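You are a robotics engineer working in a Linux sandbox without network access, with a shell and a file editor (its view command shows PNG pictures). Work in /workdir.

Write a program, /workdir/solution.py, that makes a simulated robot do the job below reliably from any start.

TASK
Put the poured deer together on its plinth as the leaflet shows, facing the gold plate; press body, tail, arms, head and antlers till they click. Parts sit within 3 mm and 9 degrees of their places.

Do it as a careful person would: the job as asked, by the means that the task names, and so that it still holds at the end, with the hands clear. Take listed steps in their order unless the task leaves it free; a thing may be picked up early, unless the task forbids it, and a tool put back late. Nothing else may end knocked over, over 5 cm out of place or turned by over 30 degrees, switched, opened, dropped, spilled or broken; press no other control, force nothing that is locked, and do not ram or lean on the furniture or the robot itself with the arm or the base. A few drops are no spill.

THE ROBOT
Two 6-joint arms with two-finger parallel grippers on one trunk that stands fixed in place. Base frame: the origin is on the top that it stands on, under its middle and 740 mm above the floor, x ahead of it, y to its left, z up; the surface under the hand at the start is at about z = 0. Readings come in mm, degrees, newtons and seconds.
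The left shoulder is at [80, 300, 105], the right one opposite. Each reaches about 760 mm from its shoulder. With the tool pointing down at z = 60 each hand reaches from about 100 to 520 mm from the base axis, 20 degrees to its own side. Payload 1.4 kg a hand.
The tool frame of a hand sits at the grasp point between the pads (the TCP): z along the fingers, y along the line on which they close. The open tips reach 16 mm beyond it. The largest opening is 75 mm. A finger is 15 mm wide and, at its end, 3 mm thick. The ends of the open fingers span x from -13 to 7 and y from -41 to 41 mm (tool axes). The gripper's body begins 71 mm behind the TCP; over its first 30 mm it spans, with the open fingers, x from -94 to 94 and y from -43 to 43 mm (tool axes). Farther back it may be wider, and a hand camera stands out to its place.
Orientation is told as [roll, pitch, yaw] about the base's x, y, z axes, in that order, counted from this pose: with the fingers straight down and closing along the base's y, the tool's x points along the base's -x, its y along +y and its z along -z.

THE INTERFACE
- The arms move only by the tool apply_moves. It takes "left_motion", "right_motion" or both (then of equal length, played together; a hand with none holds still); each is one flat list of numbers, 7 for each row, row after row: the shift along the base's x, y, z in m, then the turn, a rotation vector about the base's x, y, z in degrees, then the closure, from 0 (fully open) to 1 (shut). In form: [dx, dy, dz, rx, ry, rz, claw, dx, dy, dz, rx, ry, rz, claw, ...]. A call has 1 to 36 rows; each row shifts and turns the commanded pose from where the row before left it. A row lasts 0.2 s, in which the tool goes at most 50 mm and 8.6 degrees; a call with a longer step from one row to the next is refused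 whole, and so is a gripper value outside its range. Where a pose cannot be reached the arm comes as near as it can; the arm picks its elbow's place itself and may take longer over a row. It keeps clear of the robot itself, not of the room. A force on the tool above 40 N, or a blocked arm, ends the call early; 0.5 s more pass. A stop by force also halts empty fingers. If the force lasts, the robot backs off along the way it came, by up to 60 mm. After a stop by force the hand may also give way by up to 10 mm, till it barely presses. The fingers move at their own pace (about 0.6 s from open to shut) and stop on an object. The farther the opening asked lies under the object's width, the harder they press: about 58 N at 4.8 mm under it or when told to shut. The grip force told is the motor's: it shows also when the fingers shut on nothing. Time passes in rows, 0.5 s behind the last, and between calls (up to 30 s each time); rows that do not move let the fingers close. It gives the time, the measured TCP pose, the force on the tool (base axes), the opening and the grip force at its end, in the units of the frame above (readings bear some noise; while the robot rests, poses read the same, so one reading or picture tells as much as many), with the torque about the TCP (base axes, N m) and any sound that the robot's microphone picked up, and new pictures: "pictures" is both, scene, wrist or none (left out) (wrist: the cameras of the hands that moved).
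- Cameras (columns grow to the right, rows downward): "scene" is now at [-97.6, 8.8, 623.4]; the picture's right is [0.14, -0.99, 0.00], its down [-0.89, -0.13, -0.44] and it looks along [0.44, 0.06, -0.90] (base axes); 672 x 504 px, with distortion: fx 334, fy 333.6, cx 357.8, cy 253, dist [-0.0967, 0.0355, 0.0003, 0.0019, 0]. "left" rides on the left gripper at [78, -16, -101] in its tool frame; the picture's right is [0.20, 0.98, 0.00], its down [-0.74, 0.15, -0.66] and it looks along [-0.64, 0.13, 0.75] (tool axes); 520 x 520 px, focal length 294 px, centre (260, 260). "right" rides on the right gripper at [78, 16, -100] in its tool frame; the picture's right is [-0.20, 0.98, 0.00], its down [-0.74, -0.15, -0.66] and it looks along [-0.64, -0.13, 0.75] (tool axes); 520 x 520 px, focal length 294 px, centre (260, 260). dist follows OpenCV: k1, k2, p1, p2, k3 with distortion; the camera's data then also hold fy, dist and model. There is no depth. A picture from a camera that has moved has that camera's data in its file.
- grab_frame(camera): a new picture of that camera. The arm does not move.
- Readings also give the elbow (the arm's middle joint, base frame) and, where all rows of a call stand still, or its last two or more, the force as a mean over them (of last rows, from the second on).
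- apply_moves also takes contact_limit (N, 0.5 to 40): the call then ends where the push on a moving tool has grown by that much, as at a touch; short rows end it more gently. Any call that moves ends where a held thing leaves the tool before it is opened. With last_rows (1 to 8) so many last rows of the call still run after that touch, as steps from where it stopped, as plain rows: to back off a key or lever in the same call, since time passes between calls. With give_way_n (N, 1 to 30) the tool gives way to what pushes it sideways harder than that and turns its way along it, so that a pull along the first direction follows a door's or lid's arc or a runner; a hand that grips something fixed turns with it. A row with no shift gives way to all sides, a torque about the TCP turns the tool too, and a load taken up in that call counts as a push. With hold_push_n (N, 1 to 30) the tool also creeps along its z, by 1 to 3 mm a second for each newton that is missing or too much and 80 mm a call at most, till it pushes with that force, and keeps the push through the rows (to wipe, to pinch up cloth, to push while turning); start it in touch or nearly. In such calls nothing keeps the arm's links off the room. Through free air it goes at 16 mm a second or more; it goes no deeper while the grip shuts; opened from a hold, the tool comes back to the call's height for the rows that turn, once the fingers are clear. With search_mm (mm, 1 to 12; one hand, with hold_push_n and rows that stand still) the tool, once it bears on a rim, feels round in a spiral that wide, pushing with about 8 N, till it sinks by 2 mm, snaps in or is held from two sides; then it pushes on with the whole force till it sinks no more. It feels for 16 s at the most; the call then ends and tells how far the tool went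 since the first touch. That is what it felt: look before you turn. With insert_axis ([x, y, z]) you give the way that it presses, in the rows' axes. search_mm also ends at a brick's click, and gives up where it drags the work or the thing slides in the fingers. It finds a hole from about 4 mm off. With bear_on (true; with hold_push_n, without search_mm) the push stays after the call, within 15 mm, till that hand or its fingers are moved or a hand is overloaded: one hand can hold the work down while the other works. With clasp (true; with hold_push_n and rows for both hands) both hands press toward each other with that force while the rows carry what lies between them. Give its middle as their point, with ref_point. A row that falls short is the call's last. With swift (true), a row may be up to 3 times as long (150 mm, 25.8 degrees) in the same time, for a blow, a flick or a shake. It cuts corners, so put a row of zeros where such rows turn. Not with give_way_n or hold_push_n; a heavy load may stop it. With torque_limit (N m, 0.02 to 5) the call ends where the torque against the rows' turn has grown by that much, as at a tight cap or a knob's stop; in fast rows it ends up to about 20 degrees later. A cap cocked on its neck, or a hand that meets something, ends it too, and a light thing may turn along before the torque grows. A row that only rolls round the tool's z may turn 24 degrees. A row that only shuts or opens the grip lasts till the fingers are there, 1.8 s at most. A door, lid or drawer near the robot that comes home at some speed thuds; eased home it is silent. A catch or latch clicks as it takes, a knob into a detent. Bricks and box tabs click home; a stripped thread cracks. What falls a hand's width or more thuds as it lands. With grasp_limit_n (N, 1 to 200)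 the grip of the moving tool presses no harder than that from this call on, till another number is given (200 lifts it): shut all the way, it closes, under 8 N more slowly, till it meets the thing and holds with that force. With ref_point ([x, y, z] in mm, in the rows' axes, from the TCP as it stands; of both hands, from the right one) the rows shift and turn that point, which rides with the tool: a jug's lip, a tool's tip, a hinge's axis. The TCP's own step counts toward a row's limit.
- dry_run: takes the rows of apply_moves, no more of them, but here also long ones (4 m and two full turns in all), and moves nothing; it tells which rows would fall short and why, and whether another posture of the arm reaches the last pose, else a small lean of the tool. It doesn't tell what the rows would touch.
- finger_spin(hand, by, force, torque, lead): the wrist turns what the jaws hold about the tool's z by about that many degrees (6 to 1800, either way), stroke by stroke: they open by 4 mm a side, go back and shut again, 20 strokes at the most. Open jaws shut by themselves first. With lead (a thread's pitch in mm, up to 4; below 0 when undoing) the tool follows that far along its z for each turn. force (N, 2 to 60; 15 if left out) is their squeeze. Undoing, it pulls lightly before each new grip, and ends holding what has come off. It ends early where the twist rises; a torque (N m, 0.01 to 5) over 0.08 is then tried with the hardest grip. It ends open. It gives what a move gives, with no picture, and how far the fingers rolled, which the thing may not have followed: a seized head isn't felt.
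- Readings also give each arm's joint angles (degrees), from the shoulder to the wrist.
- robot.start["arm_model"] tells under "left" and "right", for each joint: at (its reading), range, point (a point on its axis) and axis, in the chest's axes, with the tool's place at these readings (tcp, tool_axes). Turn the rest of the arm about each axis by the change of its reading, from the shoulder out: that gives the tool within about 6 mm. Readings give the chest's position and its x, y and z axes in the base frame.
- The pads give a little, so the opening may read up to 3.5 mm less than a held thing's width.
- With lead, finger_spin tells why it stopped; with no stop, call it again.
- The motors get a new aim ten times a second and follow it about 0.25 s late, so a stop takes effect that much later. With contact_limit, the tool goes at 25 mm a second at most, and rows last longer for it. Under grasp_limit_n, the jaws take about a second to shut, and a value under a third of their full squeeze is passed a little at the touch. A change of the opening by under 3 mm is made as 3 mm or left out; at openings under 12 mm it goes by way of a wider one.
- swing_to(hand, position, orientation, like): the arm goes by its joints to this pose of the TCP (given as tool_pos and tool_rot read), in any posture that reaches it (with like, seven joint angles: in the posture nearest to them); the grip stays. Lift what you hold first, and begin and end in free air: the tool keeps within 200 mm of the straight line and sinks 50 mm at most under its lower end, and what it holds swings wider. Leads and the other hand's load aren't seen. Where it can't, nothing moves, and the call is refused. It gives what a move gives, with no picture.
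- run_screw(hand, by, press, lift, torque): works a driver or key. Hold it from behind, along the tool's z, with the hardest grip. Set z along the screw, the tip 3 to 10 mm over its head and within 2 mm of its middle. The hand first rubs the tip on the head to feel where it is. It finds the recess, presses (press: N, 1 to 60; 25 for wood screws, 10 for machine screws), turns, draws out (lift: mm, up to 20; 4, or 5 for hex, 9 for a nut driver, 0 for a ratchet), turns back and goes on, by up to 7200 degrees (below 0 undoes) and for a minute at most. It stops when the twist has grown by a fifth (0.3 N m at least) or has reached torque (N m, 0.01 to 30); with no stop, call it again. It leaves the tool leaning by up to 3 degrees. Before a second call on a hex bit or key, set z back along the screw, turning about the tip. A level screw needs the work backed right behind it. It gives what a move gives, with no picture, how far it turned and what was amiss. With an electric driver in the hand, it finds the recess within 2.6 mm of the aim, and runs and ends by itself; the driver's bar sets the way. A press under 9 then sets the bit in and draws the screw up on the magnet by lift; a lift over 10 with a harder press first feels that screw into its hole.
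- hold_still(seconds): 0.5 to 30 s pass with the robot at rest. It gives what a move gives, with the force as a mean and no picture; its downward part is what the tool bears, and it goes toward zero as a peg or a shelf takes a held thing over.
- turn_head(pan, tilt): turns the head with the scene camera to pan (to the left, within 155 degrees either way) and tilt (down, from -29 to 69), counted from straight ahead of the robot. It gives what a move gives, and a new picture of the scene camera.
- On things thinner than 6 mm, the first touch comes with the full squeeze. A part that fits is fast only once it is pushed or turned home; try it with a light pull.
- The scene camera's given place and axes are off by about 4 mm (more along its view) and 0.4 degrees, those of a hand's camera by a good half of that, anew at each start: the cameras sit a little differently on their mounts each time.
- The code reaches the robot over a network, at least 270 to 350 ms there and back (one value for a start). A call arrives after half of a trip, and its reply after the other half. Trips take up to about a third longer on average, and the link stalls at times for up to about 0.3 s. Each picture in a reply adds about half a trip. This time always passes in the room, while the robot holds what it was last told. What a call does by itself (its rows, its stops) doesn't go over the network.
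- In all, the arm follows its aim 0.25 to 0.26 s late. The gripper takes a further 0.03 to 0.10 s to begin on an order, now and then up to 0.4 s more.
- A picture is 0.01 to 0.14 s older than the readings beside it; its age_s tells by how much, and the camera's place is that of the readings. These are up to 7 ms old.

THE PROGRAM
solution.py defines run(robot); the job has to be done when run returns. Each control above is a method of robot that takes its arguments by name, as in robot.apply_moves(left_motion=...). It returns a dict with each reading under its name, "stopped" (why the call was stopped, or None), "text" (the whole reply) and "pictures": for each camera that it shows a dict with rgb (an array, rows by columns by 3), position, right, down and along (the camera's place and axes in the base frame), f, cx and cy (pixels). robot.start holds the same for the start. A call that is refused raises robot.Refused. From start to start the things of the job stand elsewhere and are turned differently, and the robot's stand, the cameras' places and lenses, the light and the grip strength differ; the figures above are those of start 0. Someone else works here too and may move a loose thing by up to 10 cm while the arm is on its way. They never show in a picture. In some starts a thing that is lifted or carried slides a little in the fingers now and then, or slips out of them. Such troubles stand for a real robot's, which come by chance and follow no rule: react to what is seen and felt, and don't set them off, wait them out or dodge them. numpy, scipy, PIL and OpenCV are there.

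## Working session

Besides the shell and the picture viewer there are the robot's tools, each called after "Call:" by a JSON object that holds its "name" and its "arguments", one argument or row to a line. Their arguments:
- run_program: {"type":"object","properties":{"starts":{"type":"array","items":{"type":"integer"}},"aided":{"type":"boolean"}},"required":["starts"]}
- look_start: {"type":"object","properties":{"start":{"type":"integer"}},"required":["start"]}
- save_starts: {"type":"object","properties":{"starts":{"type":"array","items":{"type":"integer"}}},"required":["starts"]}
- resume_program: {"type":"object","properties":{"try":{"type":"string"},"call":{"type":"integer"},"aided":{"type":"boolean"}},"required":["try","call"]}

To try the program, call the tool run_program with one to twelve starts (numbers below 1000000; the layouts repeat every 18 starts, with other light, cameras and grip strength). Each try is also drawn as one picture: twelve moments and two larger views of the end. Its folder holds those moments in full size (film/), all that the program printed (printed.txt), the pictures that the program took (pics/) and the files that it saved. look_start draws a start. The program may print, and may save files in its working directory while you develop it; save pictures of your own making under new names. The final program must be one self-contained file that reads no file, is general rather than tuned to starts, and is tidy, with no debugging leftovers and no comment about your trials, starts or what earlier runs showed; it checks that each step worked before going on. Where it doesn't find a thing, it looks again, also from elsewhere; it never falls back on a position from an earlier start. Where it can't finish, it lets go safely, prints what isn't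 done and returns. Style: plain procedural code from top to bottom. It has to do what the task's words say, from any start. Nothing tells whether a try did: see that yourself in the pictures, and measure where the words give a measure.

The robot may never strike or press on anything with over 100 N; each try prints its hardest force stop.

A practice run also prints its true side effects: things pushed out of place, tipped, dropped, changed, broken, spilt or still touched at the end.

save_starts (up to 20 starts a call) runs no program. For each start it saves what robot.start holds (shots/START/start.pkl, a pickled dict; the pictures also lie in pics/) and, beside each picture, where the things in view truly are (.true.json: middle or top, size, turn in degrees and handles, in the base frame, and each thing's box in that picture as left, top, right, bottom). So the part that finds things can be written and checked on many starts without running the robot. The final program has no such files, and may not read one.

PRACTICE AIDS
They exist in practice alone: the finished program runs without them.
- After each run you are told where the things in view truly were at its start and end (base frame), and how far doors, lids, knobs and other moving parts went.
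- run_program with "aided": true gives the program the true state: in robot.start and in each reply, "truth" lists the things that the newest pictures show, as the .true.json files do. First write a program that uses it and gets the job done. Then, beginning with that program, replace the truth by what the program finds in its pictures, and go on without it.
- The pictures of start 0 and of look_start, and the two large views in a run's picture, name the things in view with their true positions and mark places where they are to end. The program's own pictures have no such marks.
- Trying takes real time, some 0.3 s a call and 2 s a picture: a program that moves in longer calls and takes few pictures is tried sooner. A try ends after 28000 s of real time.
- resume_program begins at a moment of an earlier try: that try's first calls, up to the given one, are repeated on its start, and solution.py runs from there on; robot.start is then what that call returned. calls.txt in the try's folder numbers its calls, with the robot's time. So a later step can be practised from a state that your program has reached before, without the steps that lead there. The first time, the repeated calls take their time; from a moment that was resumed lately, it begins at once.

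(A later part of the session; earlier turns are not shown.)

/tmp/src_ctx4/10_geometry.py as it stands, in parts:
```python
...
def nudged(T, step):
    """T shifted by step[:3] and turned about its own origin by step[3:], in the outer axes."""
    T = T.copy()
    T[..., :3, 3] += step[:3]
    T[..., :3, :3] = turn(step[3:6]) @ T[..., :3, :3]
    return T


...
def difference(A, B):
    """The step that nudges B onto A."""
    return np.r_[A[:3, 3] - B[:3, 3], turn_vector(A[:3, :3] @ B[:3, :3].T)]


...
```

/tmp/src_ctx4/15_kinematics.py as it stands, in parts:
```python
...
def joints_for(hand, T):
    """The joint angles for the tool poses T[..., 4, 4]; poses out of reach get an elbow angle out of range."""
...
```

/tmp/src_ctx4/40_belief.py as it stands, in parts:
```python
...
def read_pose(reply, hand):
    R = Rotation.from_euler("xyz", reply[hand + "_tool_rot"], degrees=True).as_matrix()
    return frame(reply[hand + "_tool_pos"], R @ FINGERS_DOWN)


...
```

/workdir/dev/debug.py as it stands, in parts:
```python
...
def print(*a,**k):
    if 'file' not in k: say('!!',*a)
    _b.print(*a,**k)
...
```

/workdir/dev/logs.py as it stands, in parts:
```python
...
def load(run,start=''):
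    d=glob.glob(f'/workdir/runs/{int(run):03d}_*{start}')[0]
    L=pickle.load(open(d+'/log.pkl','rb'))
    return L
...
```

```bash
cd /workdir; export OMP_NUM_THREADS=1 OPENBLAS_NUM_THREADS=1; cat dev/base.py; (python dev/sim.py 1 4 10 12 0 1 2 3 5 6 7 8 9 11 13 14 15 16 17 > /tmp/sim2.txt 2>&1 &); cat /tmp/sim1.txt | cut -c1-260
```

```text
import pickle,sys,json,time,glob,os
for f in sorted(glob.glob('/workdir/src/*.py')): exec(compile(open(f).read(),f,'exec'))
exec(open('/workdir/dev/util.py').read())
np.set_printoptions(precision=2, suppress=True, linewidth=180)
0 7 file (1)L14>14|sele (0)L0>0|bo (1)R14>15|ta (1)R0>1|orar (10)L7>R>9|grar (10)R19>L>9|co (3)R14>15|he (5)L23>21|goan (1)R19>21|blan (4)L50>48 29
1 12 file (0)L0>1|sele (0)L0>0|bo (2)L14>13|ta (11)R14>r13 (2)L29>30|orar (12)R7>L>10|grar (10)R6>L>7|co (2)L7>7|he (2)L9>12|goan (15)L50>R>73|blan (10)R9>r10 (1)L19>19 46
2 17->8 [ 38.   0. -22.] 6s file (0)L0>1|sele (0)L0>0|bo (2)L14>14|ta (10)R0>r1 (2)R29>28|orar (10)R7>L>8|grar (10)R16>84^ pL0(3)|co (5)L14>14|he (5)L0>t1 (0)L9>11|goan (15)R9>r9 (6)L50>50^ pL19(1)|blan (18)R50[31s]>L>t21 (8)R5>L>21 86
3 21->8 [ 27. -27. -22.] 11s file (0)R14>15|sele (0)R0>0|bo (1)L14>16|ta (4)R22>22|orar (11)R16>L>1|grar[58s] (21)L21>R>10^ pL9(2)|co (1)L0>0|he (5)L0>t1 (0)L9>9|goan (11)R14>r15 (1)L19>18|blan (10)R9>r9 (1)L19>21 101
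4 10 file (1)L14>16|sele (0)L0>0|bo (1)L0>0|ta (1)R0>0|orar (10)R7>L>9|grar (12)L6>R>20^ pL9(3)|co (2)L7>7|he (8)R23>22|goan (2)R29>30|blan (16)R0>L>R>30 38
5 8 file (1)L14>14|sele (0)L14>15|bo (1)L0>0|ta (3)R19>19|orar (10)L7>R>19|grar (10)R10>L>10|co (10)L14>t15 (1)L0>0|he (1)L9>9|goan (2)R29>28|blan (11)R9>r10 (2)L29>30 24
6 7 file (0)L0>0|sele (0)L0>0|bo (1)R0>0|ta (3)R19>20|orar (10)L7>R>9|grar (10)R6>L>18|co (2)R7>5|he (1)L19>19|goan (1)R19>20|blan (10)R9>r10 (2)L40>40 34
7 20->9 [ 27. -27.  22.] 10s file (0)L0>0|sele (0)L0>1|bo (1)L14>15|ta (5)L22>20|orar (11)R13>L>2^ pL0(4)|grar (10)R19>L>10|co (8)R0>t2 (2)L7>7|he (1)L9>9|goan (9)L45>43^ pL29(1)|blan (10)R9>r11 (2)L19>18 33
8 8 file (0)L0>0|bo (1)L0>0|ta (0)L0>1|orar (14)L7>R>39^ pL9(2)|grar (11)R14>L>1|co (3)L14>14|he (0)L9>12|goan (1)L19>20|blan (10)R0>r0 (1)L19>20 23
9 17 file (0)R14>14|sele (2)L29>28|bo (1)R14>14|ta (1)R0>0|orar (14)R7>L>39^ pR19(2)|grar (12)L10>R>20^ pL59(12)|co (4)R22>22|he (1)R23>23|goan (2)R19>19|blan (13)R14>r17 (1)R29>30 36
10 10 file (0)L0>1|sele (0)L0>1|bo (4)R29>30|ta (11)R0>r0 (3)L19>19|orar (10)R16>L>10|grar (17)R6>L>29^ pL0(6)|co (2)L7>6|he (0)L15>15|goan[73s] (24)R0>L>t7 (10)R20>L>29|blan (16)R59>L>58^ pL30(1) 142
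11 22->13 [ 27. -27. -22.] 11s file (0)L0>1|sele (0)L0>1|bo (1)L14>14|ta (5)L14>14^ pL0(0)|orar (12)L20>R>39|grar (12)R8>L>0|co (8)R0>t0 (2)L7>7|he (0)L15>14|goan (5)R50>51|blan (15)L70>R>61^ pL29(2) 63
12 7 file (0)L0>1|sele (0)L0>0|bo (1)L14>16|ta (0)R0>0|orar (10)L16>R>10|grar (10)R6>L>9|co (7)R22>21^|he (2)L9>10|goan (1)R19>20|blan (10)R9>r10 (2)L39>41 36
13 11 file (0)L0>0|sele (0)L0>2|bo (3)L0>0|ta (5)R22>21|orar (10)R7>L>9|grar (11)R10>L>19^ pL0(5)|co (2)L7>8|he (0)L11>11|goan (2)L29>31|blan (11)R0>r1 (1)L29>29 23
14 15 file (0)L0>0|sele (0)L0>1|bo (2)L14>15|ta (10)R0>r0 (2)R29>29|orar (10)R7>L>19|grar (12)R10>L>20^ pL9(9)|co (3)L14>14|he (5)L0>t1 (0)L15>14|goan (3)R39>40|blan (17)R50>L>60^ pL29(1) 63
15 9 file (1)R14>14|sele (0)L14>16|bo (4)L29>30|ta (10)R0>r0 (2)R29>31|orar (10)R16>L>21|co (16)R22>t20 (3)R14>15|he (1)R19>20|goan (16)R9>L>R>42|blan (2)R40>40 64
16 11 file (1)R29>28|sele (0)L0>0|bo (1)L14>15|ta (6)R22>22^ pL19(2)|orar (10)L7>R>30|grar (10)R6>L>21|co (3)L14>14|he (1)L19>20|goan (3)R39>38|blan (11)R9>r10 (2)L39>40 17
17 16 file (0)L14>13|sele (0)L0>0|bo (1)L14>14|ta (11)R0>r0 (3)L19>20|orar (11)R7>L>20^ pL50(8)|grar (10)R10>L>19|co (3)L14>13|he (6)L9>t9 (0)L15>15|goan (12)R14>r15 (2)L29>29|blan (6)L50>50^ pL39(1) 47
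```

```bash
cd /workdir; cat dev/debug.py; sed -n 1,200p src/75_looking.py
```

```text
# ---- development hooks
import pickle as _pickle, time as _time, copy as _copy, traceback as _tb
np.set_printoptions(precision=1, suppress=True, linewidth=200)
DBG={'calls':0,'truth':[], 'log':[], 'reply':None,'t0':_time.time()}
_out=open('out.txt','w')
def say(*a): print(f"[{DBG['calls']}]",*a,file=_out,flush=True)
import builtins as _b
def print(*a,**k):
    if 'file' not in k: say('!!',*a)
    _b.print(*a,**k)
class _Spy:
    def __init__(s,robot): s._r=robot; s.start=robot.start; s.Refused=robot.Refused
    def __getattr__(s,k):
        f=getattr(s._r,k)
        def g(**kw):
            r=f(**kw); DBG['calls']+=1
            if k=='apply_moves': DBG['reply']=r
            DBG.setdefault('moves',[]).append((DBG['calls'],k,kw,{a:b for a,b in r.items() if a not in ('pictures',)}))
            if r.get('truth'): DBG['truth']=r['truth']
            for c,p in (r.get('pictures') or {}).items(): DBG.setdefault('pics',{})[c]=(DBG['calls'],{a:(cv2.imencode('.png',b)[1] if a=='rgb' else b) for a,b in p.items()})
            extra=[l for l in r['text'].split('\n') if not l.startswith(('truth','The true','picture','left_','right_','time_s','chest','head pan','left joints','right joints','stops so far')) and l.strip()]
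            txt=' | '.join(extra).replace('the force on the tool changed by as much as was asked; the commanded pose now lies on the row\'s line, as far along as the tool got','touch')
            if k!='grab_frame' and txt : say('  ~',txt[:200])
            return r
        return g
def snapshot(): return _copy.deepcopy((things,hands,belief))
def restore(s):
    for a,b in zip((things,hands,belief),_copy.deepcopy(s)): a.clear(); a.update(b)
def short(n): return n if n in HANDS else ''.join(w[:2] for w in n.split()) if ' ' in n else n[:4]
def _slim(s):
    s[2]['cov']=s[2]['cov'].astype(np.float64); return s
def hook(name,before=None,after=None):
    f=globals()[name]
    def g(*a,**k):
        x=before(*a,**k) if before else None
        r=f(*a,**k)
        if after: after(r,x,*a,**k)
        return r
    globals()[name]=g
def _after_study(met,before,views,*a,**k):
    if DBG.get('replay') or a: return
    DBG['log'].append({'call':DBG['calls'],'pics':{h:DBG['pics'][h] for h in views},'before':before,'after':snapshot(),'truth':DBG['truth'],'met':met})
    say('look',''.join(h[0] for h in views),' '.join(f'{short(n)}:{100*s.mean():.0f}' for n,s in met.items() if len(s)))
hook('study',lambda *a,**k:snapshot(),_after_study)
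def _plan(p,t,name,shunned):
    if p is None: say('plan',name,None); return
    tilt=lambda P:int(angle_between((P@p['grasp'])[:3,2],-UP))
    say('plan',name,p['hand'],'to',p.get('to','PRESS'),round(p['cost'],1),'pad',apply(p['grasp'],(-1,0,9)).round(0),'tilt',tilt(pose_of(name)),
        tilt(pose_of(p['to'])@p['pose']) if p.get('to','left') not in HANDS else '',f'{_time.process_time()-t:.0f}s')
for _n in ('plan_carry','plan_press'): hook(_n,lambda *a:_time.process_time(),_plan)
hook('plan_shove',None,lambda p,x,name,shunned:say('plan_shove',name,p and (p['hand'],p['shift'],round(p['cost'],1))))
def _F(hand): return DBG['reply'].get(hand+'_force')
hook('lower',lambda robot,hand,goal:say('above',difference(pose_of(hand),goal(0))),lambda r,x,robot,hand,goal:say('down',difference(pose_of(hand),goal(0)),'F',_F(hand)))
hook('grip',lambda robot,hand,name,grasp,width:difference(pose_of(hand),pose_of(name)@grasp),lambda r,x,robot,hand,name,grasp,width:say('grip',name,x,round(width,1),hands[hand]['width']))
def _after_lean(r,x,robot,hand,point,before,after,rows,**k):
    say('  lean',round(float(after[1])),'F',r[0].get(hand+'_force'),'w',hands[hand]['width'],'drift',r[2],'moved',difference(pose_of(hand),DBG['p0']))
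hook('lean_on',None,_after_lean)
for _n in ('press','wiggle'): hook(_n,lambda robot,hand,name:DBG.update(p0=pose_of(hand)))
def _after_take(met,x,views,names):
    if len(names)==1 and len(views)==2 and 'link_arms' in [f.name for f in _tb.extract_stack()]:
        DBG['log'].append({'call':DBG['calls'],'pics':{h:DBG['pics'][h] for h in views},'before':x,'after':snapshot(),'truth':DBG['truth'],'met':met})
        say('link',{k:round(v.mean(),2) for k,v in met.items()})
hook('take_in',lambda *a:snapshot(),_after_take)
hook('leave',None,lambda r,x,robot,hand,name,on,c:say('left',name,'on',on,difference(things[name]['pose'],PLACES[name][1]) if name in PLACES and on==PLACES[name][0] else ''))
hook('inspect_in_rack',None,lambda r,x,robot,name:say('rack',name,r,things[name]['pose'][:3,3],turn_vector(things[name]['pose'])))
hook('seek',lambda robot,name:say('seek',name))
def _slid(r,x,views):
    for n,T in x.items():
        d=difference(things[n]['pose'],T)
        if share_of(r,n)<0.8 or np.linalg.norm(d)>6: say('held',n,'%.2f'%share_of(r,n),'moved',d)
hook('study_with_loads',lambda views:{held_by(h):things[held_by(h)]['pose'].copy() for h in views if held_by(h)},_slid)

def _scene(v,x,robot): DBG.setdefault('scenes',[]).append((DBG['calls'],snapshot(),DBG['pics']['scene'][1]))
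hook('scene_view',None,_scene)
def _pre_again(before,views,name,pose): DBG['replay']=True
def _post_again(r,x,before,views,name,pose):
    DBG['replay']=False; say('  again',name,r[0].round(2).tolist(),'up',pose_of(name)[2,:3].round(2).tolist(),'moved',difference(pose_of(name),pose))
hook('study_again',_pre_again,_post_again)
def _hv(views,x,robot,*c):
    if {'inspect_fallen','clues'}&{f.name for f in _tb.extract_stack()}:
        DBG['log'].append({'call':DBG['calls'],'pics':{h:DBG['pics'][h] for h in views},'before':snapshot(),'after':snapshot(),'truth':DBG['truth'],'met':{},'fallen':True})
hook('hand_views',None,_hv)
hook('settle_on_pose',None,lambda r,x,before,views,name:say('  settled',len(views),'fit %.2f lead %.2f'%r))
hook('bore_vote',None,lambda r,x,view,T:say('  bore %.2f'%r))
def _pre_fallen(robot,name,clue): say('clue',name,middle_of(name,pose_of(name)),None if clue is None else clue.get('hand','scene')); return _time.process_time()
def _after_fallen(r,t,robot,name,clue):
    tr=[(x['centre'],x.get('tilt'),x.get('yaw')) for x in DBG['truth'] if kind_of(name) in x['name'] and np.linalg.norm(np.array(x['centre'])-middle_of(name,pose_of(name)))<40]
    say('FALLEN',name,r,middle_of(name,pose_of(name)),'up',pose_of(name)[2,:3].round(2).tolist(),'tilt',int(angle_between(pose_of(name)[:3,2],UP)),'low',round(apply(pose_of(name),SHAPES[name]['corners'])[:,2].min(),1),things[name]['on'],'truth',tr,f'{_time.process_time()-t:.0f}s')
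hook('inspect_fallen',_pre_fallen,_after_fallen)
def dump():
    _pickle.dump(DBG['log'],open('log.pkl','wb'))
    _pickle.dump(DBG['moves'],open('moves.pkl','wb'))
    _pickle.dump(DBG.get('scenes'),open('scenes.pkl','wb'))
    say('real time',int(_time.time()-DBG['t0']),'cpu',int(_time.process_time()),'MB',__import__('resource').getrusage(0).ru_maxrss//1024)
# ---------------------------------------------------------------- looking

ON_TABLE = ("rack", "plinth", "body", "head", "first leg", "second leg", "collar", "orange arm", "green arm")
IN_RACK = ("gold antler", "blue antler", "tail")
SIGHT, SEEN_WELL, SEEN_CLEARLY, LEAST_MERIT = 330, 0.6, 0.9, 0.33
HELD_DOUBT = np.array([1, 0.4, 1, 2, 3, 2])
POST_DOUBT = np.array([0.5, 0.5, 0.3, 3, 3, 3])
SLID_DOUBT = np.array([4, 0.5, 4, 3, 7, 3])
MOVED_DOUBT = np.array([3, 3, 0, 0, 0, 3])
FALLEN_DOUBT = np.array([2.5, 2.5, 2.5, 6, 6, 6])
SWEEP = ((430, 120), (300, 380), (560, 380), (130, 130), (130, -130), (300, -380), (560, -380), (430, -120))

backdrop = {}


@cache
def view_candidates(aside):
    """Turns of a camera, each with a downward ray that passes above the fingers in its picture, and a distance factor."""
    chance, count = np.random.default_rng(0), 60000
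    R = Rotation.random(count, random_state=chance).as_matrix()
    spots = np.c_[chance.uniform((-0.55, -0.3), (0.55, 0), (count, 2)) * aside + (0, -0.33), np.ones(count)]
    rays = np.einsum("nij,nj->ni", R, spots / np.linalg.norm(spots, axis=1, keepdims=True))
    down = rays[:, 2] < -0.2
    return R[down], rays[down], chance.uniform(1, 1.8, down.sum())


def viewing_joints(hand, point, distance, dislike, subjects=(), partner_at=()):
    """Joint angles at which a hand's camera has a free view of the point, from a direction that is little disliked."""
    R, rays, far = view_candidates(len(partner_at) > 0)
    cameras = np.tile(np.eye(4), (len(rays), 1, 1))
    cameras[:, :3, :3], cameras[:, :3, 3] = R, point - rays * distance * far[:, None]
    tools = cameras @ inverse(hands[hand]["mount"])
    q = joints_at(hand, tools)
    room, partner = room_at(hand, q), other(hand)
    costs = dislike(rays) + 2.5 * far + np.abs(q - joints_now(hand)).max(1) / 200 - np.minimum(room, 20) / 40
    if not any(map(has_fallen, subjects)):
        costs += np.maximum(ABOVE_ALL - (tools @ FINGERTIPS)[:, 2], 0) / 25
    order = cheapest(np.where(room > 6, costs, np.inf), 2400)
    for some in (order[i:i + 200] for i in range(0, len(order), 200)):
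        some = some[free_gaps(hand, q[some], hands[hand]["width"]) > 14]
        if not len(some):
            continue
        balls = padded(arm_balls(hand, q[some], hands[hand]["width"]))
        sight = point - rays[some, None] * np.arange(24, 130, 5)[:, None]
        sight = np.concatenate([sight, np.full(sight.shape[:2] + (1,), 3.0)], -1)
        gaps = gaps_to_things(sight, poses_without(*subjects))
        gaps = np.minimum(gaps, gaps_to_arm(sight, partner, joints_now(partner)[None], hands[partner]["width"]))
        for angles in partner_at:
            for part, margin in ((balls[:, :ON_FINGERS], 26), (balls[:, ON_FINGERS:], 34)):
                gaps = np.minimum(gaps, gaps_to_arm(part, partner, angles[None], hands[partner]["width"] + 2 * FINGER_GAP) - margin)
        if (gaps > 0).any():
            return q[some[np.argmax(gaps > 0)]]
    return None


def from_above(elevation):
    return lambda rays: ((np.degrees(np.arcsin(-rays[:, 2])) - elevation) / 20) ** 2


def hand_views(robot, *cameras):
    """Pictures of the hands' cameras, taken at rest."""
    reply = play(robot, **{hand + "_motion": row(hand, REST) for hand in cameras}, pictures="wrist")
    arms = {hand: {key: hands[hand][key] for key in ("read", "width")} for hand in HANDS}
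    return {hand: {**make_view(reply["pictures"][hand]), "pose": pose_of((hand, "camera")), "hand": hand, "arms": arms} for hand in cameras}


def scene_view(robot):
    """A picture of the head's camera. It tells which pixels have changed, where the backdrop showed the bare table."""
    view = make_view(robot.grab_frame(camera="scene")["pictures"]["scene"])
    view["changed"] = 1
    if backdrop:
        change = np.abs(cv2.GaussianBlur(np.log((view["rgb"] + 0.1) / (backdrop["rgb"] + 0.1)), (0, 0), 1)).max(2)
        view["changed"] = np.maximum(cv2.dilate(np.clip(change / 0.04 - 1, 0, 1), np.ones((3, 3), np.uint8)), 1 - backdrop["open"])
    return view


def table_doubt(name, pose, spread):
    upright = pose[2, 2] > 0.99 and kind_of(name) not in PEGGED
    return (spread, spread, 0.05, 0.05, 0.05, 6) if upright else (spread, spread, 1.5, 5, 5, 8)


def find_in(view, name, spread=10):
    """Put a thing on the table where the picture's colours best speak for it. Tells whether they do anywhere."""
    for merit, pose in sightings(view, name)[:1]:
        if merit > LEAST_MERIT:
            if name == "rack" and name in things and pose[:3, 0] @ pose_of(name)[:3, 0] < 0:
                pose = pose @ standing(0, 0, 0, 180)
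            place_thing(name, None, pose, table_doubt(name, pose, spread))
            return True
    return False


def study(views, names=None):
    """Update the belief from hand pictures.

    Tells for each thing which of its outline points were met. A hidden thing has none, and a missing thing is left out.
    """
    eyes = [view["pose"][:3, 3] for view in views.values()]
    near = [name for name, pose in poses_without("leaflet").items() if np.linalg.norm(eyes - pose[:3, 3], axis=1).min() < SIGHT]
    names = names or near + [hand for hand in views if not held_by(hand)]
    showing = {name for hand, view in views.items() for name, line in seen_outlines(hand, view, names).items() if len(line["pixel"]) > 22}
    met, seen = take_in(views, names), {name: np.zeros(0) for name in names if name not in showing}
    for (_, name), hits in met.items():
        seen[name] = np.r_[seen.get(name, []), hits]
    return seen


def study_both_ways(views, name):
    """Study pictures; a part whose back is much like its front is also tried turned round."""
    before, trials = copy_of_belief(), []
    for yaw in (0, 180) if name in ("body", "head") else (0,):
        return_to(before)
        things[name]["pose"] = things[name]["pose"] @ standing(0, 0, 0, yaw)
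        seen = study(views)
        trials.append((merit_of(seen, name), seen, copy_of_belief()))
    _, seen, after = max(trials, key=lambda trial: trial[0])
    return_to(after)
    return seen


def share_of(seen, name):
    return np.mean(seen[name]) if len(seen.get(name, ())) else 0


def merit_of(seen, name):
    return np.sum(seen.get(name, 0) - SEEN_WELL)


def seen_well(seen, name):
    return share_of(seen, name) > SEEN_WELL


def slid_pose(views, name, seen):
    """A pose between the pads that fits the pictures clearly better than the one that a held part is believed to have, or None."""
    before, pad = copy_of_belief(), frame(PAD_SPOTS[0])
    best, to_beat, share = None, 1.12 * max(merit_of(seen, name), 0) + 2 * (name in seen), share_of(seen, name)
    for angle in (0,) if name == "tail" else (0, -16, 16, -32, 32, -48, 48):
        if share > SEEN_CLEARLY:
            break
        place_thing(name, things[name]["on"], pad @ frame(R=about(1, angle)) @ inverse(pad) @ things[name]["pose"], SLID_DOUBT)
        seen = study(views, [name])
        if merit_of(seen, name) > to_beat:
            best, to_beat, share = things[name]["pose"], merit_of(seen, name), share_of(seen, name)
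        return_to(before)
    return best


def study_with_loads(views):
    """Study pictures, allowing for held parts that have slid in the fingers."""
    loads = [held_by(hand) for hand in views if held_by(hand)]
    for name in loads:
        add_doubt(name, 0.2 * HELD_DOUBT)
    before = copy_of_belief()
    seen = study(views)
    for name in loads:
        pose = slid_pose(views, name, seen)
        if pose is not None:
            return_to(before)
            place_thing(name, things[name]["on"], pose, SLID_DOUBT / 2)
            seen = study(views)
    return seen


def look(robot, *cameras):
    """Take pictures with the hands' cameras and study them."""
    return study_with_loads(hand_views(robot, *cameras))


def expect(seen, *names):
    """Make sure that things are seen, or are hidden while what carries them is not missing."""
    for name in filter(None, names):
        if name not in seen:
            raise Trouble(f"the {name} is not where it should be")
        if not len(seen[name]) and things[name]["on"] in things:
            expect(seen, things[name]["on"])


def nearer_hand(point):
    return "left" if point[1] > 0 else "right"


def view_of(robot, point, distance, dislike, subjects=()):
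    """A picture of the point from a free hand's camera, or None where neither gets a free view."""
    for hand in (nearer_hand(point), other(nearer_hand(point))):
        if held_by(hand):
            continue
        if not held_by(other(hand)):
            park(robot, other(hand))
        q = viewing_joints(hand, point, distance, dislike, subjects)
        if q is not None and route(hand, q) is not None:
            travel(robot, hand, q)
            return hand_views(robot, hand)[hand]
    return None


def close_views(robot, name, elevations):
    """Pictures of where a thing is believed to be at the time, each from another side and from about its elevation."""
    rays = []
    for elevation in elevations:
        def dislike(options):
```

```bash
cd /workdir; cat dev/t2.py; echo ------; cat dev/t4.py; echo -----; cat src/15_kinematics.py; grep -h "^\[.*grip " runs/031*/out.txt | head -40
```

```text
exec(open('/workdir/dev/logs.py').read())
run,st,a,b,h=sys.argv[1:6]; a=int(a); b=int(b)
L=load(run,st); M=pickle.load(open(glob.glob(f'/workdir/runs/{int(run):03d}_start{st}')[0]+'/moves.pkl','rb'))
for c,k,kw,r in M:
    if a<=c<=b and k=='apply_moves':
        restore([e for e in L if e['call']<=c][-1]['after'])
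        for x in HANDS: hands[x]['read']=read_pose(r,x); hands[x]['width']=r[x+'_grip_width']
        q=joints_now(h)[None]; w=hands[h]['width']; B=padded(arm_balls(h,q,w))
        m=np.array(kw.get(h+'_motion',[0]*7)).reshape(-1,7)
        print(c,len(m),(m.sum(0)[:6]*(1000,1000,1000,1,1,1)).round(0),'q',np.round(r[h+'_joint angles'],0)[[0,1,3,4,5,6]],r[h+'_tool_pos'],'room %.0f'%room_at(h,q)[0],
          'gaps %.0f %.0f %.0f'%(gaps_to_things(B,poses_without(held_by(h)))[0],gaps_to_robot(h,q,w,joints_now(other(h)))[0],gaps_to_arm(B,other(h),joints_now(other(h))[None],hands[other(h)]['width'])[0]),r[h+'_force'],w)
------
exec(open('/workdir/dev/logs.py').read())
L=load(sys.argv[1],sys.argv[2]); last=None
for e in L:
    restore(e['after'])
    if sys.argv[3] not in things: continue
    T=pose_of(sys.argv[3])
    if last is None or np.linalg.norm(difference(T,last))>6: print(e['call'],T[:3,3],round(heading(T[:3,0])),[(x['centre'],x.get('yaw')) for x in e['truth'] if sys.argv[3].split()[-1] in x['name']])
    last=T
-----
# ---------------------------------------------------------------- the robot's arms

HANDS = ("left", "right")
SIDE = {"left": 1, "right": -1}
FINGERS_DOWN = np.diag([-1.0, 1.0, -1.0])
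SHOULDER_OUT, UPPER_ARM, FOREARM, FOREARM_BEND, WRIST_LINK = 20.1, 264.0, 252.0, 13.73, 73.6
WRIST_IN_TOOL = np.array([-44.0, 0.0, -166.5])
JOINT_LOW = np.array([-100.0, -70, 26, -88, 22, -118])
JOINT_HIGH = np.array([125.0, 100, 163, 88, 158, 118])
JOINT_SPRINGS = np.radians([80, 80, 80, 10, 10, 10])  # N m for each degree that a joint lags behind its command
MOST_LAG = 15.5
PARKED = np.array([-55.0, -25, 100, 60, 90, 0])


def other(hand):
    return "right" if hand == "left" else "left"


def arm_base(hand):
    return np.array([60.0, 300.0 * SIDE[hand], 105.0])


def about(axis, degrees):
    """Rotation matrices about x, y or z (0, 1, 2), for one angle or an array of them."""
    c, s = np.cos(np.radians(degrees)), np.sin(np.radians(degrees))
    R = np.zeros(np.shape(degrees) + (3, 3))
    i, j = (axis + 1) % 3, (axis + 2) % 3
    R[..., axis, axis], R[..., i, i], R[..., j, j], R[..., j, i], R[..., i, j] = 1, c, c, s, -s
    return R


def tool_axes(azimuth, tilt):
    """Fingers tilted from straight down toward the azimuth, with the camera on the side away from it."""
    return about(2, azimuth) @ about(1, -tilt) @ FINGERS_DOWN


def arm_points(hand, q):
    """Shoulder, elbow, end of the forearm and wrist, and the tool's pose, at the joint angles q[..., 6]."""
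    q1, q2, q3, q4, q5, q6 = np.moveaxis(q, -1, 0)
    plane = about(2, -SIDE[hand] * q1)
    link = plane @ about(1, q2 + q3 + q4 - 180)
    shoulder = arm_base(hand) + SHOULDER_OUT * plane[..., 0]
    elbow = shoulder + UPPER_ARM * (plane @ about(1, q2))[..., 2]
    forearm_end = elbow + FOREARM * (plane @ about(1, q2 + q3 - FOREARM_BEND))[..., 2]
    wrist = forearm_end - WRIST_LINK * link[..., 2]
    T = np.zeros(np.shape(q1) + (4, 4))
    T[..., :3, :3] = link @ about(0, SIDE[hand] * (q5 - 90)) @ about(2, SIDE[hand] * q6) @ FINGERS_DOWN
    T[..., :3, 3] = wrist - T[..., :3, :3] @ WRIST_IN_TOOL
    T[..., 3, 3] = 1
    return np.stack([shoulder, elbow, forearm_end, wrist], -2), T


def tool_at(hand, q):
    return arm_points(hand, q)[1]


def joints_for(hand, T):
    """The joint angles for the tool poses T[..., 4, 4]; poses out of reach get an elbow angle out of range."""
    wrist = T[..., :3, 3] + T[..., :3, :3] @ WRIST_IN_TOOL - arm_base(hand)
    swing = np.degrees(np.arctan2(wrist[..., 1], wrist[..., 0]))
    M = about(2, -swing) @ T[..., :3, :3] @ FINGERS_DOWN
    pitch = np.arctan2(M[..., 0, 2], M[..., 2, 2])
    sideways = -np.degrees(np.arcsin(np.clip(M[..., 1, 2], -1, 1)))
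    roll = np.degrees(np.arctan2(M[..., 1, 0], M[..., 1, 1]))
    out = np.hypot(wrist[..., 0], wrist[..., 1]) - SHOULDER_OUT + WRIST_LINK * np.sin(pitch)
    high = wrist[..., 2] + WRIST_LINK * np.cos(pitch)
    cosine = (out ** 2 + high ** 2 - UPPER_ARM ** 2 - FOREARM ** 2) / (2 * UPPER_ARM * FOREARM)
    bend = np.arccos(np.clip(cosine, -1, 1))
    q2 = np.degrees(np.arctan2(out, high) - np.arctan2(FOREARM * np.sin(bend), UPPER_ARM + FOREARM * np.cos(bend)))
    q3 = np.degrees(bend) + FOREARM_BEND - 100 * np.maximum(cosine - 1, 0)
    side = SIDE[hand]
    return np.stack([-side * swing, q2, q3, np.degrees(pitch) + 180 - q2 - q3, 90 + side * sideways, side * roll], -1)


def joint_room(q):
    """How far the joints are from their stops, from a straight elbow, and from folding the hand onto the upper arm."""
    points, T = arm_points("left", q)
    upper, camera = points[..., 1, :] - points[..., 0, :], T[..., :3, :] @ (83, -17, -109, 1) - points[..., 0, :]
    along = np.clip((camera * upper).sum(-1, keepdims=True) / UPPER_ARM ** 2, 0, 1)
    fold = q[..., 2] + q[..., 3] + 0.7 * np.maximum(q[..., 2] - 145, 0) + 0.25 * np.maximum(np.abs(q[..., 4] - 90) - 35, 0)
    folded = np.minimum(204 - fold, (np.linalg.norm(camera - along * upper, axis=-1) - 63) / 2)
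    return np.minimum.reduce([np.minimum(q - JOINT_LOW, JOINT_HIGH - q).min(-1), (q[..., 2] - 22) / 2, folded])


def gravity_load(hand, q):
    """Roughly the torques (N m) that the arm's own weight puts on joints 2 to 5."""
    (shoulder, elbow, forearm_end, wrist), T = arm_points(hand, q)
    masses = ((1.4, (shoulder + elbow) / 2), (1.0, (elbow + forearm_end) / 2), (0.8, wrist), (0.7, wrist + 90 * T[:3, 2]))
    across = about(2, -SIDE[hand] * q[0])[:, 1]
    axes = (across, across, across, SIDE[hand] * np.cross(across, unit(forearm_end - wrist)))
    return np.array([sum(0.0098 * m * np.cross(UP, at - joint) @ axes[i] for m, at in masses[i:])
                     for i, joint in enumerate((shoulder, elbow, forearm_end, wrist))])


def push_torques(hand, q, point):
    """The joints' torques (N m) for each newton with which the tool presses straight down at a point of its frame."""
    rows = np.stack([tool_at(hand, q + step)[..., 2, :] for step in np.vstack([np.zeros(6), 0.01 * np.eye(6)])])
    heights = (rows[..., :3] * point).sum(-1) + rows[..., 3]
    return np.moveaxis(heights[0] - heights[1:], 0, -1) / np.radians(0.01) / 1000


def hardest_push(hand, q, point):
    """The force (N) at which a joint lags too far behind its command, or that command meets its stop."""
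    lag = push_torques(hand, q, point) / JOINT_SPRINGS
    allowed = np.minimum(np.where(lag > 0, JOINT_HIGH - q, q - JOINT_LOW), MOST_LAG)
    return (allowed / (np.abs(lag) + 1e-6)).min(-1)
[54] grip first leg [-0.1 -0.4  0.2 -0.2  0.1 -0.1] 29.7 29.0
[84] grip second leg [ 0.1  0.3 -0.2 -0.1  0.2  0.2] 30.1 29.6
[125] grip body [-0.6 -0.7  0.   0.   0.2  0. ] 45.6 44.2
[162] grip body [-0.5 -0.1 -0.3  0.   0.3 -0.1] 63.0 62.2
[193] grip body [-0.1 -0.4  0.8 -0.1  0.1  0. ] 64.5 64.8
[227] grip body [ 0.5 -0.3 -0.4 -0.  -0.2  0.1] 45.6 44.6
[273] grip tail [ 0.8  0.4 -0.5 -0.1  0.4  0.1] 18.0 16.8
[307] grip orange arm [ 0.2  0.3  0.9  0.1 -0.1 -0. ] 17.1 14.8
[323] grip orange arm [ 0.8  0.2  0.3 -0.3 -0.2 -0. ] 19.7 18.0
[361] grip green arm [-0.5  0.1 -0.3  0.   0.1  0.1] 16.9 14.2
[377] grip green arm [-0.1  0.6 -0.1  0.2  0.2  0.1] 19.7 17.8
[409] grip green arm [ 0.4  0.1  0.1 -0.2  0.1 -0.1] 20.0 18.6
[432] grip collar [ 0.1  0.2  0.5  0.2 -0.2  0.2] 31.4 31.6
[78] grip first leg [ 0.1 -0.   0.1 -0.   0.  -0. ] 30.2 30.0
[113] grip second leg [ 0.3  0.5 -0.2 -0.   0.1  0. ] 29.7 28.6
[157] grip body [-0.4 -0.2  0.2  0.1 -0.1  0.2] 45.6 44.0
[197] grip tail [-0.1 -0.2  0.2  0.  -0.1 -0.2] 19.0 17.3
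[243] grip orange arm [-0.2 -0.2  0.8 -0.1 -0.  -0. ] 17.1 15.1
[260] grip orange arm [ 0.3 -0.3 -0.3  0.1 -0.  -0.2] 19.7 18.4
[296] grip orange arm [ 1.6 -1.6  1.6 -0.3 -0.2 -0.2] 49.3 48.3
[330] grip orange arm [-1.  -0.5  0.  -0.1  0.3  0.1] 16.9 14.0
[345] grip orange arm [-0.   0.  -1.1  0.2  0.1  0. ] 19.6 18.1
[374] grip orange arm [-0.1  0.1 -0.7  0.4  0.2 -0. ] 19.8 18.6
[401] grip green arm [-0.4  0.6 -1.4  0.1 -0.   0.1] 16.9 14.3
[415] grip green arm [ 0.4 -0.1 -0.2  0.2 -0.  -0.1] 19.7 18.4
[449] grip collar [-0.5 -0.2 -0.2  0.   0.1 -0. ] 37.8 37.0
[474] grip collar [-0.2  0.3 -1.1  0.1 -0.1 -0. ] 40.4 39.7
[503] grip head [ 0.1 -0.1 -0.3 -0.1  0.1 -0.2] 54.1 52.7
[548] grip gold antler [-0.2 -0.2 -0.7  0.   0.2  0.1] 13.9 13.5
[585] grip blue antler [ 0.5  0.2 -0.6 -0.  -0.3 -0.1] 13.9 13.2
[617] grip blue antler [-0.1  0.3 -2.   0.   0.  -0. ] 13.9 13.5
[644] grip blue antler [-0.1  0.1 -0.8 -0.   0.2 -0. ] 14.0 13.5
[60] grip first leg [ 0.3 -0.1 -0.6 -0.   0.2  0.1] 30.1 29.6
[94] grip second leg [ 0.  -0.2  0.4 -0.1  0.  -0.7] 30.1 29.3
[135] grip body [ 0.4  0.3 -0.8  0.  -0.1 -0.3] 45.2 44.1
[164] grip tail [-0.   0.   0.2  0.1 -0.1  0.1] 18.0 16.7
[195] grip orange arm [-0.2 -0.3 -0.1 -0.   0.   0.2] 17.1 15.2
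[209] grip orange arm [-0.3  0.5 -0.1  0.  -0.3  0.2] 19.6 18.2
[241] grip green arm [ 0.4  0.5  0.3  0.3  0.1 -0.3] 16.9 14.1
[258] grip green arm [ 0.3 -0.4  1.   0.  -0.2 -0.1] 19.6 17.5
```

```bash
cd /workdir; export OMP_NUM_THREADS=1 OPENBLAS_NUM_THREADS=1; grep -n "!!" runs/031_start1{17,21}/out.txt; cat > dev/t24.py <<'E'
exec(open('/workdir/dev/base.py').read())
run,st,a,b,h=sys.argv[1:6]; a=int(a); b=int(b)
M=pickle.load(open(glob.glob(f'/workdir/runs/{int(run):03d}_start{st}')[0]+'/moves.pkl','rb'))
prev=None
for c,k,kw,r in M:
    if k!='apply_moves': continue
    T=read_pose(r,h)
    if a<=c<=b and prev is not None:
        m=np.array(kw.get(h+'_motion',[0]*7)).reshape(-1,7)
        S=prev
        for row_ in m: S=nudged(S,row_[:6]*(1000,1000,1000,1,1,1))
        print(c,len(m),'t%.1f'%r['time_s'],'cmd',difference(S,prev).round(1),'got',difference(T,prev).round(1),'dq cmd',(joints_for(h,S)-joints_for(h,prev)).round(2),'got',(joints_for(h,T)-joints_for(h,prev)).round(2),'pic' if 'pictures' in kw else '', m[-1,6].round(2))
    prev=T
E

```

```text
runs/031_start117/out.txt:209:[413] !! head: the fingers missed the head
runs/031_start117/out.txt:221:[440] !! head: the left arm does not reach that far
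runs/031_start117/out.txt:320:[600] !! The deer is put together.
runs/031_start121/out.txt:112:[228] !! orange arm: the right hand does not get round the orange arm
runs/031_start121/out.txt:239:[456] !! gold antler: the fingers missed the gold antler
runs/031_start121/out.txt:312:[586] !! The deer is put together.
```

```bash
cd /workdir; export OMP_NUM_THREADS=1 OPENBLAS_NUM_THREADS=1; sed -n 200,210p runs/031_start117/out.txt | cut -c1-200; python dev/t24.py 31 117 398 413 left; sed -n 105,113p runs/031_start121/out.txt| cut -c1-200;  python dev/t24.py 31 121 214 228 right; sed -n 232,240p runs/031_start121/out.txt| cut -c1-200
```

```text
[389] above [ 0.  -0.3 26.3  0.3  0.3  0.3]
[392] down [-1.1  0.9  0.1  0.2 -0.2 -0.1] F [-2.4, -0.4, -1.3]
[393] look lr left:86 plin:89 body:91 grar:92 coll:94 orar:98 file:92 sele:86 rack:96 head:83 tail:96
[396] look lr left:92 right:92 plin:96 body:88 coll:97 grar:92 orar:99 file:96 sele:91 rack:94 head:88 tail:93
[396] left collar on body [ 0.3  0.2  0.4  0.4 -0.2  0.5]
[397] plan head right to body 1.4 pad [ 1. -3. 22.] tilt 23 23 0s
[401] look r right:84 head:94 orar:98
[403] look r sele:82 right:93 head:83 plin:98 orar:94 body:81
[407] look r head:82 right:94 plin:99 body:74 orar:82 sele:88
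[413] !! head: the fingers missed the head
[422] look r file:80 right:84 plin:97 body:86 orar:97 sele:86 tail:100 coll:100 grar:97
398 23 t1039.1 cmd [-266.7  546.9  133.1   91.5  -34.9  -15.7] got [-265.4  546.3  132.    91.2  -34.6  -15.7] dq cmd [ -75.28  -69.92   36.91    1.92   52.14 -104.92] got [ -74.81  -69.6    36.76    2.16   52.55 -104.48]  0.68
399 1 t1040.4 cmd [0. 0. 0. 0. 0. 0.] got [-0.2  0.2 -0.1  0.   0.1  0.1] dq cmd [0. 0. 0. 0. 0. 0.] got [ 0.    0.    0.02 -0.02  0.1   0.  ]  0
400 1 t1045.0 cmd [0. 0. 0. 0. 0. 0.] got [0. 0. 0. 0. 0. 0.] dq cmd [0. 0. 0. 0. 0. 0.] got [0. 0. 0. 0. 0. 0.]  0
401 1 t1046.1 cmd [0. 0. 0. 0. 0. 0.] got [0. 0. 0. 0. 0. 0.] dq cmd [0. 0. 0. 0. 0. 0.] got [0. 0. 0. 0. 0. 0.] pic 0
402 1 t1048.4 cmd [0. 0. 0. 0. 0. 0.] got [-0.1  0.   0.   0.   0.   0. ] dq cmd [0. 0. 0. 0. 0. 0.] got [-0.03 -0.01  0.01  0.   -0.02 -0.02]  0
403 1 t1049.5 cmd [0. 0. 0. 0. 0. 0.] got [0. 0. 0. 0. 0. 0.] dq cmd [0. 0. 0. 0. 0. 0.] got [0. 0. 0. 0. 0. 0.] pic 0
404 1 t1051.4 cmd [0. 0. 0. 0. 0. 0.] got [0. 0. 0. 0. 0. 0.] dq cmd [0. 0. 0. 0. 0. 0.] got [0. 0. 0. 0. 0. 0.]  0
405 1 t1052.5 cmd [0. 0. 0. 0. 0. 0.] got [ 0.  -0.1  0.   0.   0.   0. ] dq cmd [0. 0. 0. 0. 0. 0.] got [ 0.02 -0.02  0.01  0.01  0.01  0.01]  0
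406 1 t1054.4 cmd [0. 0. 0. 0. 0. 0.] got [ 0.   0.1 -0.1  0.   0.   0. ] dq cmd [0. 0. 0. 0. 0. 0.] got [-0.02  0.    0.02 -0.03 -0.01 -0.01]  0
407 1 t1055.5 cmd [0. 0. 0. 0. 0. 0.] got [-0.1  0.   0.   0.   0.   0. ] dq cmd [0. 0. 0. 0. 0. 0.] got [-0.03 -0.01  0.01  0.   -0.02 -0.02] pic 0
408 1 t1057.5 cmd [0. 0. 0. 0. 0. 0.] got [0. 0. 0. 0. 0. 0.] dq cmd [0. 0. 0. 0. 0. 0.] got [0. 0. 0. 0. 0. 0.]  0
409 1 t1058.6 cmd [0. 0. 0. 0. 0. 0.] got [ 0.1 -0.1  0.   0.   0.   0. ] dq cmd [0. 0. 0. 0. 0. 0.] got [ 0.04 -0.    0.    0.    0.03  0.03]  0
410 1 t1059.7 cmd [0. 0. 0. 0. 0. 0.] got [-0.1  0.   0.   0.   0.   0. ] dq cmd [0. 0. 0. 0. 0. 0.] got [-0.03 -0.01  0.01  0.   -0.02 -0.02]  0
411 1 t1060.8 cmd [0. 0. 0. 0. 0. 0.] got [0. 0. 0. 0. 0. 0.] dq cmd [0. 0. 0. 0. 0. 0.] got [0. 0. 0. 0. 0. 0.]  0
412 1 t1062.6 cmd [0. 0. 0. 0. 0. 0.] got [0. 0. 0. 0. 0. 0.] dq cmd [0. 0. 0. 0. 0. 0.] got [0. 0. 0. 0. 0. 0.]  0
413 1 t1063.7 cmd [0. 0. 0. 0. 0. 0.] got [0. 0. 0. 0. 0. 0.] dq cmd [0. 0. 0. 0. 0. 0.] got [0. 0. 0. 0. 0. 0.]  0
[209] look r tail:100 body:88 plin:93 right:84
[212] look r body:88 right:95 plin:99 tail:96
[212] left tail on body [ 0.   0.2  0.1 -0.1  0.1  0.7]
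[213] plan orange arm right to left 10.1 pad [ 21.   3. -18.] tilt 8  1s
[217] look r right:92 orar:94 goan:96 rack:85
[219] look r right:90 orar:97 goan:100 rack:88
[222] look r right:51 orar:98 rack:95
[228] !! orange arm: the right hand does not get round the orange arm
[237] look l left:94 body:95 plin:71 sele:92 file:84
214 5 t541.2 cmd [-5.2 -5.5 76.2  5.8 -5.5 -0. ] got [-4.3 -7.4 76.8  5.6 -5.5 -0.1] dq cmd [ 0.   -7.96 -0.   -0.08  0.01  0.  ] got [-0.18 -7.79 -0.62  0.62  0.08 -0.17]  0.65
215 1 t542.2 cmd [0. 0. 0. 0. 0. 0.] got [-1.4  0.1  0.6  0.1 -0.2  0.1] dq cmd [0. 0. 0. 0. 0. 0.] got [ 0.13 -0.59  0.98 -0.59  0.07  0.05]  0.68
216 28 t548.7 cmd [  76.6 -266.5 -102.7  -46.2  -27.5  139.7] got [  75.6 -266.3  -97.8  -45.7  -27.5  140. ] dq cmd [ -15.29    2.34   10.45   12.77   14.6  -162.96] got [ -15.27    2.76    8.56   14.61   14.39 -163.18]  0.68
217 1 t549.7 cmd [0. 0. 0. 0. 0. 0.] got [ 0.2 -0.2  0.2  0.   0.   0. ] dq cmd [0. 0. 0. 0. 0. 0.] got [-0.03  0.03 -0.1   0.06 -0.   -0.03] pic 0.68
218 4 t552.1 cmd [  4.9  -3.1 -50.4   0.1   0.3  -0.8] got [  6.2  -1.9 -50.8  -0.1   0.3  -0.7] dq cmd [ -0.73   0.42  10.74 -10.94  -0.21   0.05] got [ -0.63   1.03   9.79 -10.5   -0.06   0.09]  0.68
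219 1 t553.1 cmd [0. 0. 0. 0. 0. 0.] got [0. 0. 0. 0. 0. 0.] dq cmd [0. 0. 0. 0. 0. 0.] got [0. 0. 0. 0. 0. 0.] pic 0.68
220 1 t554.8 cmd [-0.3 -1.3 -0.1  0.1  1.   0.1] got [-1.  -2.   1.   0.1  0.9 -0.1] dq cmd [-0.33  0.68 -1.3   1.4  -0.66 -0.37] got [-0.35  0.3  -0.88  1.26 -0.58 -0.24]  0.68
221 5 t556.6 cmd [  2.8  -2.3 -28.8  -0.    0.1   0.2] got [  4.2  -1.8 -27.1  -0.   -0.3   0. ] dq cmd [-0.43  1.03  4.76 -5.75 -0.08 -0.58] got [-0.4   1.01  4.46 -5.78  0.12 -0.43]  0.68
222 1 t557.6 cmd [0. 0. 0. 0. 0. 0.] got [-0.1 -0.1  0.   0.   0.   0. ] dq cmd [0. 0. 0. 0. 0. 0.] got [-0.   -0.04  0.07 -0.03 -0.   -0.  ] pic 0.68
223 1 t559.1 cmd [-1.4 -0.1 -1.9 -0.1  1.1  0.1] got [-0.9 -0.1 -4.7  0.1  1.3  0.1] dq cmd [-0.08  0.78 -1.03  1.21 -0.48 -0.15] got [-0.22  1.06 -0.96  0.92 -0.78 -0.27]  0.68
224 1 t560.1 cmd [-0.5  0.   2.8 -0.2 -0.2 -0. ] got [-0.8  0.2  0.3 -0.1  0.1 -0. ] dq cmd [ 0.13 -0.29 -0.07  0.28  0.3   0.12] got [ 0.08 -0.01 -0.04  0.2   0.04  0.09]  0.68
225 1 t561.3 cmd [ 0.2 -0.1  2.  -0.1 -0.3 -0. ] got [-1.4 -0.2  0.6 -0.5  0.1  0.2] dq cmd [ 0.04 -0.22 -0.02  0.07  0.2   0.03] got [ 0.2  -0.04  0.02  0.35  0.38 -0.02]  0.68
226 1 t562.3 cmd [ 1.4  0.   1.5  0.3 -0.3 -0.2] got [ 2.2 -0.5  1.7  0.6 -0.7 -0.3] dq cmd [-0.12 -0.19 -0.04 -0.21 -0.1   0.05] got [-0.25 -0.57  0.55 -0.89 -0.16  0.02]  0.68
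227 1 t563.3 cmd [-0.3  0.3  0.1 -0.1  0.2  0. ] got [-1.1 -0.7 -0.2 -0.2  0.3  0.1] dq cmd [ 0.06  0.2  -0.36  0.38  0.02  0.02] got [ 0.    0.03  0.    0.32  0.01 -0.08]  0.68
228 1 t564.3 cmd [ 0.4  0.7  0.2 -0.  -0.  -0. ] got [ 1.5  1.7  3.6  0.2 -0.4  0. ] dq cmd [ 0.06  0.18 -0.37  0.19  0.01  0.07] got [ 0.1  -0.03 -0.77  0.36  0.04  0.07]  0.68
[437] look l head:75 left:95 plin:95 orar:69 body:97 tail:100
[440] look l tail:100 head:69 left:94 plin:100 orar:66 body:87
[440] left head on body [-0.1 -0.1  0.   0.5  0.2  0.5]
[441] plan gold antler left to head 1.8 pad [ 2. -0. 14.] tilt 29 29 0s
[444] look l left:98 blan:99 goan:95 rack:90
[446] look l blan:100 left:98 goan:94 rack:89
[450] look l left:98 goan:88 rack:93
[456] !! gold antler: the fingers missed the gold antler
[465] look l left:95 head:90 plin:79 body:77 orar:99 grar:90 sele:92 coll:96 file:93
```

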